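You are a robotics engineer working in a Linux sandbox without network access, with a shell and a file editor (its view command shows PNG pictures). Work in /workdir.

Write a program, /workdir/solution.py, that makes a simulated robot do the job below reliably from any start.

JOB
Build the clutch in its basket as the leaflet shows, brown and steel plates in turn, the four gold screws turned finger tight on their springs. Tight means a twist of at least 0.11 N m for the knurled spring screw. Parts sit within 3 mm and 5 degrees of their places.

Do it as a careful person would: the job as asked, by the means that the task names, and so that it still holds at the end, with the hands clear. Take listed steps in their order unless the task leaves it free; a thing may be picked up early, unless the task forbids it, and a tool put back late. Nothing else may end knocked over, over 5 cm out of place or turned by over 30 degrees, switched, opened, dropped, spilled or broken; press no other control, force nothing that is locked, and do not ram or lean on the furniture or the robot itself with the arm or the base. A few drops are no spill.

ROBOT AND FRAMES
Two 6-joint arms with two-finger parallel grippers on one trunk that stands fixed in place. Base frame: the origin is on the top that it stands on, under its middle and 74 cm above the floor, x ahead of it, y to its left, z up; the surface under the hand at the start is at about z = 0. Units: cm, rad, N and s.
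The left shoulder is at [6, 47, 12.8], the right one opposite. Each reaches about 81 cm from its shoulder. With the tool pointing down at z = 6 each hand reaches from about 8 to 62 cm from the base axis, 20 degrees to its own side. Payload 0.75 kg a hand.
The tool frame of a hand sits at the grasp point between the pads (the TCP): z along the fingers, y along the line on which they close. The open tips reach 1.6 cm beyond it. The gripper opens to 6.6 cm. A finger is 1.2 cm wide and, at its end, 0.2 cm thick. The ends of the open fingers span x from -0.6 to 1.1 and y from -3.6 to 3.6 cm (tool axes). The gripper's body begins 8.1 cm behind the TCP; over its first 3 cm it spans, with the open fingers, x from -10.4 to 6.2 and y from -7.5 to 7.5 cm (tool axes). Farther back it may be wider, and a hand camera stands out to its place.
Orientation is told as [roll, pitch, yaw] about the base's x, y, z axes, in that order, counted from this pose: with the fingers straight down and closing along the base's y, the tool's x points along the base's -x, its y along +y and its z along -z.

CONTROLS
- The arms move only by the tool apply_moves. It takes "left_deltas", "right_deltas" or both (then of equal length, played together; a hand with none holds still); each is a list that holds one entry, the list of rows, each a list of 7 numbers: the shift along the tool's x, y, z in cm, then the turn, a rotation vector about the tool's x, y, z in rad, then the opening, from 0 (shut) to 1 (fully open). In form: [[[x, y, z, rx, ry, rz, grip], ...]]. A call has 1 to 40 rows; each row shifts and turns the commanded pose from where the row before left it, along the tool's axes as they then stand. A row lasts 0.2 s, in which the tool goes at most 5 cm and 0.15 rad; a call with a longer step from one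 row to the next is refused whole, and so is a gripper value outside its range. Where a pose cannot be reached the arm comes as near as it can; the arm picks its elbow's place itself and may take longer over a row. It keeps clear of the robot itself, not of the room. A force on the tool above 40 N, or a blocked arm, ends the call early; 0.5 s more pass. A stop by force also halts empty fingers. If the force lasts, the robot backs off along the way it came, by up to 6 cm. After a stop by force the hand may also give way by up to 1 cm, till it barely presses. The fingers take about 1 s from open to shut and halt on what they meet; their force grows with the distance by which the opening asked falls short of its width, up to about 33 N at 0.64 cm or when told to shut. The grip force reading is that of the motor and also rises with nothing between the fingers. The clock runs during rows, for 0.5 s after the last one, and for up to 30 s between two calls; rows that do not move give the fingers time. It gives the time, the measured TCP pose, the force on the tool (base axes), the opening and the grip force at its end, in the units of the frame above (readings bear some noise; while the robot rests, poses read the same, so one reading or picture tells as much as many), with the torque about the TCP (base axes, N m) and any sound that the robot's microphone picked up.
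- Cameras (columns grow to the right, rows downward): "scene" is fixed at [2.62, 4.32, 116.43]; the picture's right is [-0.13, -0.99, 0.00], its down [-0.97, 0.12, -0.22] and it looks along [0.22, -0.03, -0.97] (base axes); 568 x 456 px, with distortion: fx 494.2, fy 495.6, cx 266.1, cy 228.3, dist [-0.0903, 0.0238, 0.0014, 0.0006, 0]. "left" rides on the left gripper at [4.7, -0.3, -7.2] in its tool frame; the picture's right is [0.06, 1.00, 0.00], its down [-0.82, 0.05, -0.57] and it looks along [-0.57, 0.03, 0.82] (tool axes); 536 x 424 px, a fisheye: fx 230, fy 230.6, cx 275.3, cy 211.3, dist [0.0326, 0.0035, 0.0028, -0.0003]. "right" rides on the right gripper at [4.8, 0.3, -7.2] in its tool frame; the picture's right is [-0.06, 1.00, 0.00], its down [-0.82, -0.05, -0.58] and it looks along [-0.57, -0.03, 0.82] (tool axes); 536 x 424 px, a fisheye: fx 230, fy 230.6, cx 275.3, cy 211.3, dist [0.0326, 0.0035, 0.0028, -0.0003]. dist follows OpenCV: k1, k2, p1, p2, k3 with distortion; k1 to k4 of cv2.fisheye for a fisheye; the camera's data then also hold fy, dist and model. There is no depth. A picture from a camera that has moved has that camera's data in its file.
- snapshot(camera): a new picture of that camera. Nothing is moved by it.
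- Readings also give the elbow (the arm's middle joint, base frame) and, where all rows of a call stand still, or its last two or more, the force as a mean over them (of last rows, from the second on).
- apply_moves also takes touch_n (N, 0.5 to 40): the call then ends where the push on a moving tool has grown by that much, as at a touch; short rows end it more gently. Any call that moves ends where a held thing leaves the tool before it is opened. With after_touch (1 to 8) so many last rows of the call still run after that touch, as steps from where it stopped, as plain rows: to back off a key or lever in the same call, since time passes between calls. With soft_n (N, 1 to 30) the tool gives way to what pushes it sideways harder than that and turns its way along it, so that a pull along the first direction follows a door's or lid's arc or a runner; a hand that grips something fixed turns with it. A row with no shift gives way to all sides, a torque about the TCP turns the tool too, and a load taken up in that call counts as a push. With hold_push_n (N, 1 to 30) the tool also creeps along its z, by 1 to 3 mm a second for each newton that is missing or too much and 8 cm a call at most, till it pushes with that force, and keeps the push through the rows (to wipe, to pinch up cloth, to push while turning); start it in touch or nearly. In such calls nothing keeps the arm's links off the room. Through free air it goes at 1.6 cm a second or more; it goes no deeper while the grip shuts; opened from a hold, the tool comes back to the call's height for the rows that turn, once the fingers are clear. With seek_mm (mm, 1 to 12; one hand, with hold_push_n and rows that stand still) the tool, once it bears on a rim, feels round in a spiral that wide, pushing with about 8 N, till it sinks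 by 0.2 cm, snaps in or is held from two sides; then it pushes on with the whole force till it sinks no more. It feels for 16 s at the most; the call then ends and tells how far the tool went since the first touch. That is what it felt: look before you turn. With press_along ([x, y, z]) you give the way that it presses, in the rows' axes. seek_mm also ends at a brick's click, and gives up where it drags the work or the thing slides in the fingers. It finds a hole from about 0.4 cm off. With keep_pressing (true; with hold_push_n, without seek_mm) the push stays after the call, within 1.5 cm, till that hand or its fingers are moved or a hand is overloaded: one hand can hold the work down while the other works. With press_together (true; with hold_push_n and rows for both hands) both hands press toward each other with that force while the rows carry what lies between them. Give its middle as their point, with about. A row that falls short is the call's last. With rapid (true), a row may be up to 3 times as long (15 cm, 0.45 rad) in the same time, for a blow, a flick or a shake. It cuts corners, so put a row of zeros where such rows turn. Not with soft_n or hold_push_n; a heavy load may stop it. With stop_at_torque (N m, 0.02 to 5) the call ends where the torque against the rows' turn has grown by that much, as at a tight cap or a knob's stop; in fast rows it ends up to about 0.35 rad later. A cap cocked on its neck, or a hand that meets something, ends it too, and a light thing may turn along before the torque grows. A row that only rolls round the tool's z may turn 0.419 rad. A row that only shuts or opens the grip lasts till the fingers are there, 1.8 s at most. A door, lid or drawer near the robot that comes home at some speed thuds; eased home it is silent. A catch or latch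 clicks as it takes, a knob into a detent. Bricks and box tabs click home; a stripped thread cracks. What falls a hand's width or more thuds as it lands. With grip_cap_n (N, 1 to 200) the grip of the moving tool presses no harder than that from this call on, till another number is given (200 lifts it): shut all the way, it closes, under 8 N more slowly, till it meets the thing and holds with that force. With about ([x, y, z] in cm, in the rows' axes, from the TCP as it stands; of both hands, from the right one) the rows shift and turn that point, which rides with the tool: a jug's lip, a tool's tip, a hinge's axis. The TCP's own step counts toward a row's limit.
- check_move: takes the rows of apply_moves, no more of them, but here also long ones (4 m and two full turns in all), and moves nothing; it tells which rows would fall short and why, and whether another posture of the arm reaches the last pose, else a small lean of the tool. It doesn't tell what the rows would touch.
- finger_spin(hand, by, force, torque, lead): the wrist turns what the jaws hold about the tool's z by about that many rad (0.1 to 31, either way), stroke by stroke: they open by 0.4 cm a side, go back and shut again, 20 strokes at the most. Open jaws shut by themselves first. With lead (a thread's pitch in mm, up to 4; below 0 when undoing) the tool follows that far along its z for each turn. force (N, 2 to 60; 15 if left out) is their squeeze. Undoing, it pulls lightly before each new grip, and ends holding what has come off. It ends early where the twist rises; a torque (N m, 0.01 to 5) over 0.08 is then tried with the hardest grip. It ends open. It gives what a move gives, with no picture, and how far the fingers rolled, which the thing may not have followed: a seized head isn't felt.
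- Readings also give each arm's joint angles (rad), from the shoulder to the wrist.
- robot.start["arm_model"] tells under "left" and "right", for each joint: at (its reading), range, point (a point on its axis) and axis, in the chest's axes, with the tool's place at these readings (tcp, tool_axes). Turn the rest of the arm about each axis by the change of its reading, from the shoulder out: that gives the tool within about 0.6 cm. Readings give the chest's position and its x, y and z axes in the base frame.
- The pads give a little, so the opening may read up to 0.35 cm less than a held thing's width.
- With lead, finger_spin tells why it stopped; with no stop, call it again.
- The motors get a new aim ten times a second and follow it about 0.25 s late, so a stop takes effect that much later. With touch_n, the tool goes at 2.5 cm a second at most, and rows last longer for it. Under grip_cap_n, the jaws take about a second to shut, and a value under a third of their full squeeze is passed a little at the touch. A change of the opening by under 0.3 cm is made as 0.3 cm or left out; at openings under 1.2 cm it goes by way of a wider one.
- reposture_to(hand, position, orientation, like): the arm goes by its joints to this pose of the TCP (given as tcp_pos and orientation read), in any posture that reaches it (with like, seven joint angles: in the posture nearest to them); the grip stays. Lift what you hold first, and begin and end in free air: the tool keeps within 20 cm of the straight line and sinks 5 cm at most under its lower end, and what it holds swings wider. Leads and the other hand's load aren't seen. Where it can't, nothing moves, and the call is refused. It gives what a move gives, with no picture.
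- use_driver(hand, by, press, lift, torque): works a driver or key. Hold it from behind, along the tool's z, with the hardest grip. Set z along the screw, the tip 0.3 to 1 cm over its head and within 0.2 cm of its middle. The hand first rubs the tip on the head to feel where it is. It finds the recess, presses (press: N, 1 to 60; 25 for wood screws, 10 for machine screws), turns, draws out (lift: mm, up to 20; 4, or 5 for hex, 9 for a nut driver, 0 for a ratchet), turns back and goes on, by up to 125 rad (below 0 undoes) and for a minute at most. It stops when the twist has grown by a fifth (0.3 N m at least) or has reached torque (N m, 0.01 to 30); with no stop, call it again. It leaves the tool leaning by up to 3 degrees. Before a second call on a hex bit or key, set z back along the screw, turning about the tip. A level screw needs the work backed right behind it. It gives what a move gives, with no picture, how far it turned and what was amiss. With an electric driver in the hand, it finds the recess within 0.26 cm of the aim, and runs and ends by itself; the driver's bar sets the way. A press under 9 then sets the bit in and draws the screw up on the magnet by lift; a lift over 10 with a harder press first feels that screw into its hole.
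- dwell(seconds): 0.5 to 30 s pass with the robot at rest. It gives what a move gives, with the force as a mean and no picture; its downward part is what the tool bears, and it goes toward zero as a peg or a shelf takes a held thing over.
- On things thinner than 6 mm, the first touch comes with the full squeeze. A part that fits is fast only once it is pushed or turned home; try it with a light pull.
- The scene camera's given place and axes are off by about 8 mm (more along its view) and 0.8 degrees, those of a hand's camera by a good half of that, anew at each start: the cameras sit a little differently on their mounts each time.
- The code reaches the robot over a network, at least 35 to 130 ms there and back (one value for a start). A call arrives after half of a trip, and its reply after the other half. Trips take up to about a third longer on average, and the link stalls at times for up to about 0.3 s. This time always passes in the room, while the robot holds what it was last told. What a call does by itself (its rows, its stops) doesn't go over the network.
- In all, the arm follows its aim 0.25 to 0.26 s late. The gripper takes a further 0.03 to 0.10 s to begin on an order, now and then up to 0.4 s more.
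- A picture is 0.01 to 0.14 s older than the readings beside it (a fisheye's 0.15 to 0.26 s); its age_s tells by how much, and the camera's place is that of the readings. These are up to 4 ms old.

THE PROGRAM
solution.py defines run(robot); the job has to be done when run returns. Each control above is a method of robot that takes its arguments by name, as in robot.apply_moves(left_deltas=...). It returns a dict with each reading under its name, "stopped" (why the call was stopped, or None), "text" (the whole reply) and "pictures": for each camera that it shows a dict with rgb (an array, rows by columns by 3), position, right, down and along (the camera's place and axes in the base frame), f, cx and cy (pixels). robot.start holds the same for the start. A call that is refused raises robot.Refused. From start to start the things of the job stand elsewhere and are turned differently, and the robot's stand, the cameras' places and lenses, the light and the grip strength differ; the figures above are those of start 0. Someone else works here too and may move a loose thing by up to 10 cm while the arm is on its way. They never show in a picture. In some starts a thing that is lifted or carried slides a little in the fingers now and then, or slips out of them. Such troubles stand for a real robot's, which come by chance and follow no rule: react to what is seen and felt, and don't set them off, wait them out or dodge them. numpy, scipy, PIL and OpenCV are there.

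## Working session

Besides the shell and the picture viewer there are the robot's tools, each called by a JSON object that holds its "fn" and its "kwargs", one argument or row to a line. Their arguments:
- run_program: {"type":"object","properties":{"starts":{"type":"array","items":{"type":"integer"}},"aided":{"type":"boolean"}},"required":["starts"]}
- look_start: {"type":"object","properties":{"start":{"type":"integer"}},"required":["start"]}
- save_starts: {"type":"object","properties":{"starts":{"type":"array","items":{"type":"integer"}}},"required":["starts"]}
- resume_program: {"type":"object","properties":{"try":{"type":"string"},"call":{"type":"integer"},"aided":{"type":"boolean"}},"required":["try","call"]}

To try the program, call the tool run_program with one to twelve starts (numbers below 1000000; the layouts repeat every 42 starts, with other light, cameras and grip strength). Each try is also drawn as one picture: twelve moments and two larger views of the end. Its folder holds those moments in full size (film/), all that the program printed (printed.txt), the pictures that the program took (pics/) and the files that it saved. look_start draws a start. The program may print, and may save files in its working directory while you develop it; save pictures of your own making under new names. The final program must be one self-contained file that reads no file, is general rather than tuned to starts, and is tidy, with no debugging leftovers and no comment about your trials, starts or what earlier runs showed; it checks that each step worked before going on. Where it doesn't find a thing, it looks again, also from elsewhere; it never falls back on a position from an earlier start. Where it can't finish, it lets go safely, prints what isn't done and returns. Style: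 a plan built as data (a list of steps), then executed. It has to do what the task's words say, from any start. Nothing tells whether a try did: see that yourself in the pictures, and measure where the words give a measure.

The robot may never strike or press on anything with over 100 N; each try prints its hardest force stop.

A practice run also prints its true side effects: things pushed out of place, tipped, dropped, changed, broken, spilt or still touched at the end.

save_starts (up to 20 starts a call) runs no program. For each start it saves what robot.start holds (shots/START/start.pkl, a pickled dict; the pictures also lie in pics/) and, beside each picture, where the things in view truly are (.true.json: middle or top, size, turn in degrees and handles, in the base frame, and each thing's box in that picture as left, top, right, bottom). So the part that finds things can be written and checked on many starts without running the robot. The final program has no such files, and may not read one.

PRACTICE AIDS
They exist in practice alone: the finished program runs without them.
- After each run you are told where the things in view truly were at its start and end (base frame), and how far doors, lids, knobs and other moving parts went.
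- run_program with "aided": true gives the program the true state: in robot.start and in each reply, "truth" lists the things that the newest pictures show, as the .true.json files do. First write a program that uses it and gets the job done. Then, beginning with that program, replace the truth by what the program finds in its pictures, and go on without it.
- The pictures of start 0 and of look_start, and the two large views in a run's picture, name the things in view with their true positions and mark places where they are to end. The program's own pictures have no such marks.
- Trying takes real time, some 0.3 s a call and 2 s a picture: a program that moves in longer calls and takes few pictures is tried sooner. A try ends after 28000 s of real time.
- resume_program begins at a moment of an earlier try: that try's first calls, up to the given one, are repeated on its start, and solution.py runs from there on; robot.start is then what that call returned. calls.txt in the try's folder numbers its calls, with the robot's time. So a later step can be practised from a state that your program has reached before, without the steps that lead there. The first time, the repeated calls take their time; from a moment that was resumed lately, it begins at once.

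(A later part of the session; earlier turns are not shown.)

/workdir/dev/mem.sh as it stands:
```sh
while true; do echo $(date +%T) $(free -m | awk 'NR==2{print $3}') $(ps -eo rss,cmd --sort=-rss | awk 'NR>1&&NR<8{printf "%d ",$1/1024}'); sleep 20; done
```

View /workdir/dev/a.png

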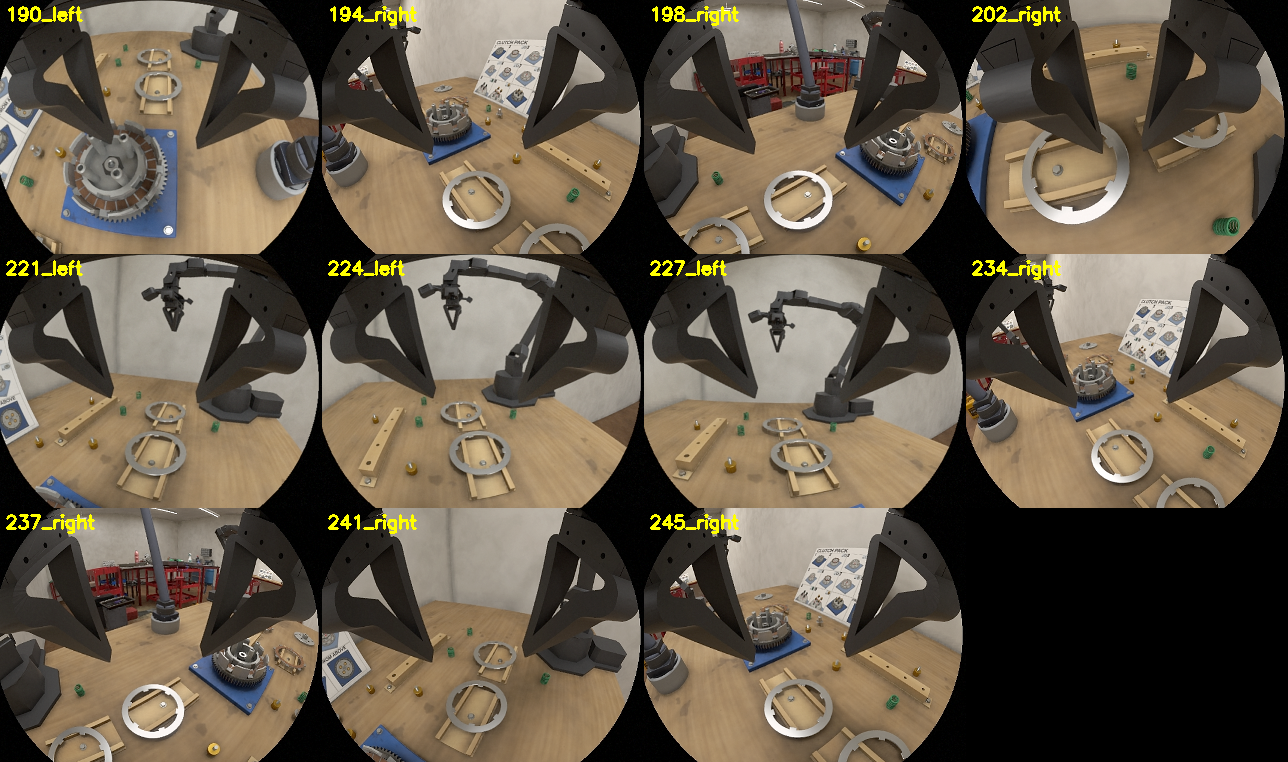

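```bash
cd /workdir; n=$(grep -n "def tighten" solution.py | cut -d: -f1); sed -n "$n,$((n+62))p" solution.py; pkill -f dev/mem.sh; pkill -f mem.sh; rm -rf __pycache__; cmp solution.py runs/058_start43841/solution.py && cmp solution.py runs/057_start40140/solution.py && echo "same file as tried"
```

```text
    def tighten(self, step):
        """Run a screw down its thread till it bears, then turn on with the hardest grip, the fingers slipping at the end."""
        clutch = self.world.clutch.pose
        screw = min((thing for thing in self.world.built if thing.shape is SCREW), key=lambda thing: apart(thing.pose, clutch @ step.at(0)))

        def over_head(azimuth, tips):
            axes = turn_onto(Z, clutch[:3, 2]) @ hand_axes(azimuth)
            return frame(axes, carry(clutch @ step.at(screw.pose[2, 3]), tips * Z)) @ frame(at=-TIP)

        arm = min(self.arms, key=lambda arm: arm.strain(over_head(arm.bearing(screw.core), 2.6)) + self.noise())
        middle = arm.solve(over_head(arm.bearing(screw.core), 2.6))
        if middle is None:
            raise Trouble("no hand reaches the screw")
        azimuth = arm.bearing(screw.core) + arm.linkage.roll_sense * middle[5] + STROKE / 2
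        self.use(arm)
        arm.set_opening(AROUND_HEAD)
        self.travel(arm, over_head(azimuth, 2.6))
        clutch = self.sight_clutch(arm.look())
        arm.move(over_head(azimuth, 1.9), 0.15, 4, 0.7)

        halts = 0
        for _ in range(14):
            made, resisted, _ = self.stroke(arm, over_head(azimuth, 0.55), STROKE, stop_at_torque=BEARING_TWIST)
            screw.pose[2, 3] = max(step.tight, screw.pose[2, 3] - THREAD * made / (2 * np.pi))
            halts = halts + 1 if resisted else 0
            if halts > (0 if screw.pose[2, 3] < step.tight + 0.7 * THREAD else 2):
                break
        twists = []
        while len(twists) < 5 or (np.mean(sorted(twists)[-3:]) < 1.3 * step.twist and len(twists) < 10):
            twists.append(self.stroke(arm, over_head(azimuth, 0.55), LAST_STROKE)[2])
        self.rise(arm, 4)
        if not halts and np.mean(sorted(twists)[-3:]) < step.twist:
            raise Trouble("the screw does not get tight")
        screw.pose[2, 3] = step.tight


# ---------------------------------------------------------------- working through the steps

class Builder(Tightener):
    MOST_SETBACKS = 12

    def __init__(self, robot, parts):
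        super().__init__(robot, parts)
        self.failures = Counter()
        self.mishaps = Trouble, ValueError, robot.Refused

    def fetch(self, step):
        """Pick up a part for the step, or else a part that is in its way."""
        world = self.world
        if not any(thing.shape is step.part for thing in world.loose) and not self.find_again(step.part, world.clutch.pose[:3, 3]):
            raise Trouble(f"no {step.part.name} is to be seen")
        things = [thing for thing in world.loose if thing.shape is step.part]
        on_top = [thing for thing in things if thing.core[2] > 3]
        thing = min(on_top or things, key=lambda thing: apart(thing.pose, world.clutch.pose) + 30 * len(self.riders(thing)) + 15 * self.failures[thing])
        self.examine(thing)
        for rider in self.riders(thing):
            self.examine(rider)
            if rider in self.riders(thing) and self.failures[rider] < 2:
                take = self.taking(rider, lambda arm, grip: 0.0 if any(True for _ in self.layings(arm, rider.shape, grip.pose, grip.width)) else np.inf)[1]
                if take:
                    self.failures[rider] += 1
                    return self.pick(rider, take)
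        self.failures[thing] += 1
same file as tried
```

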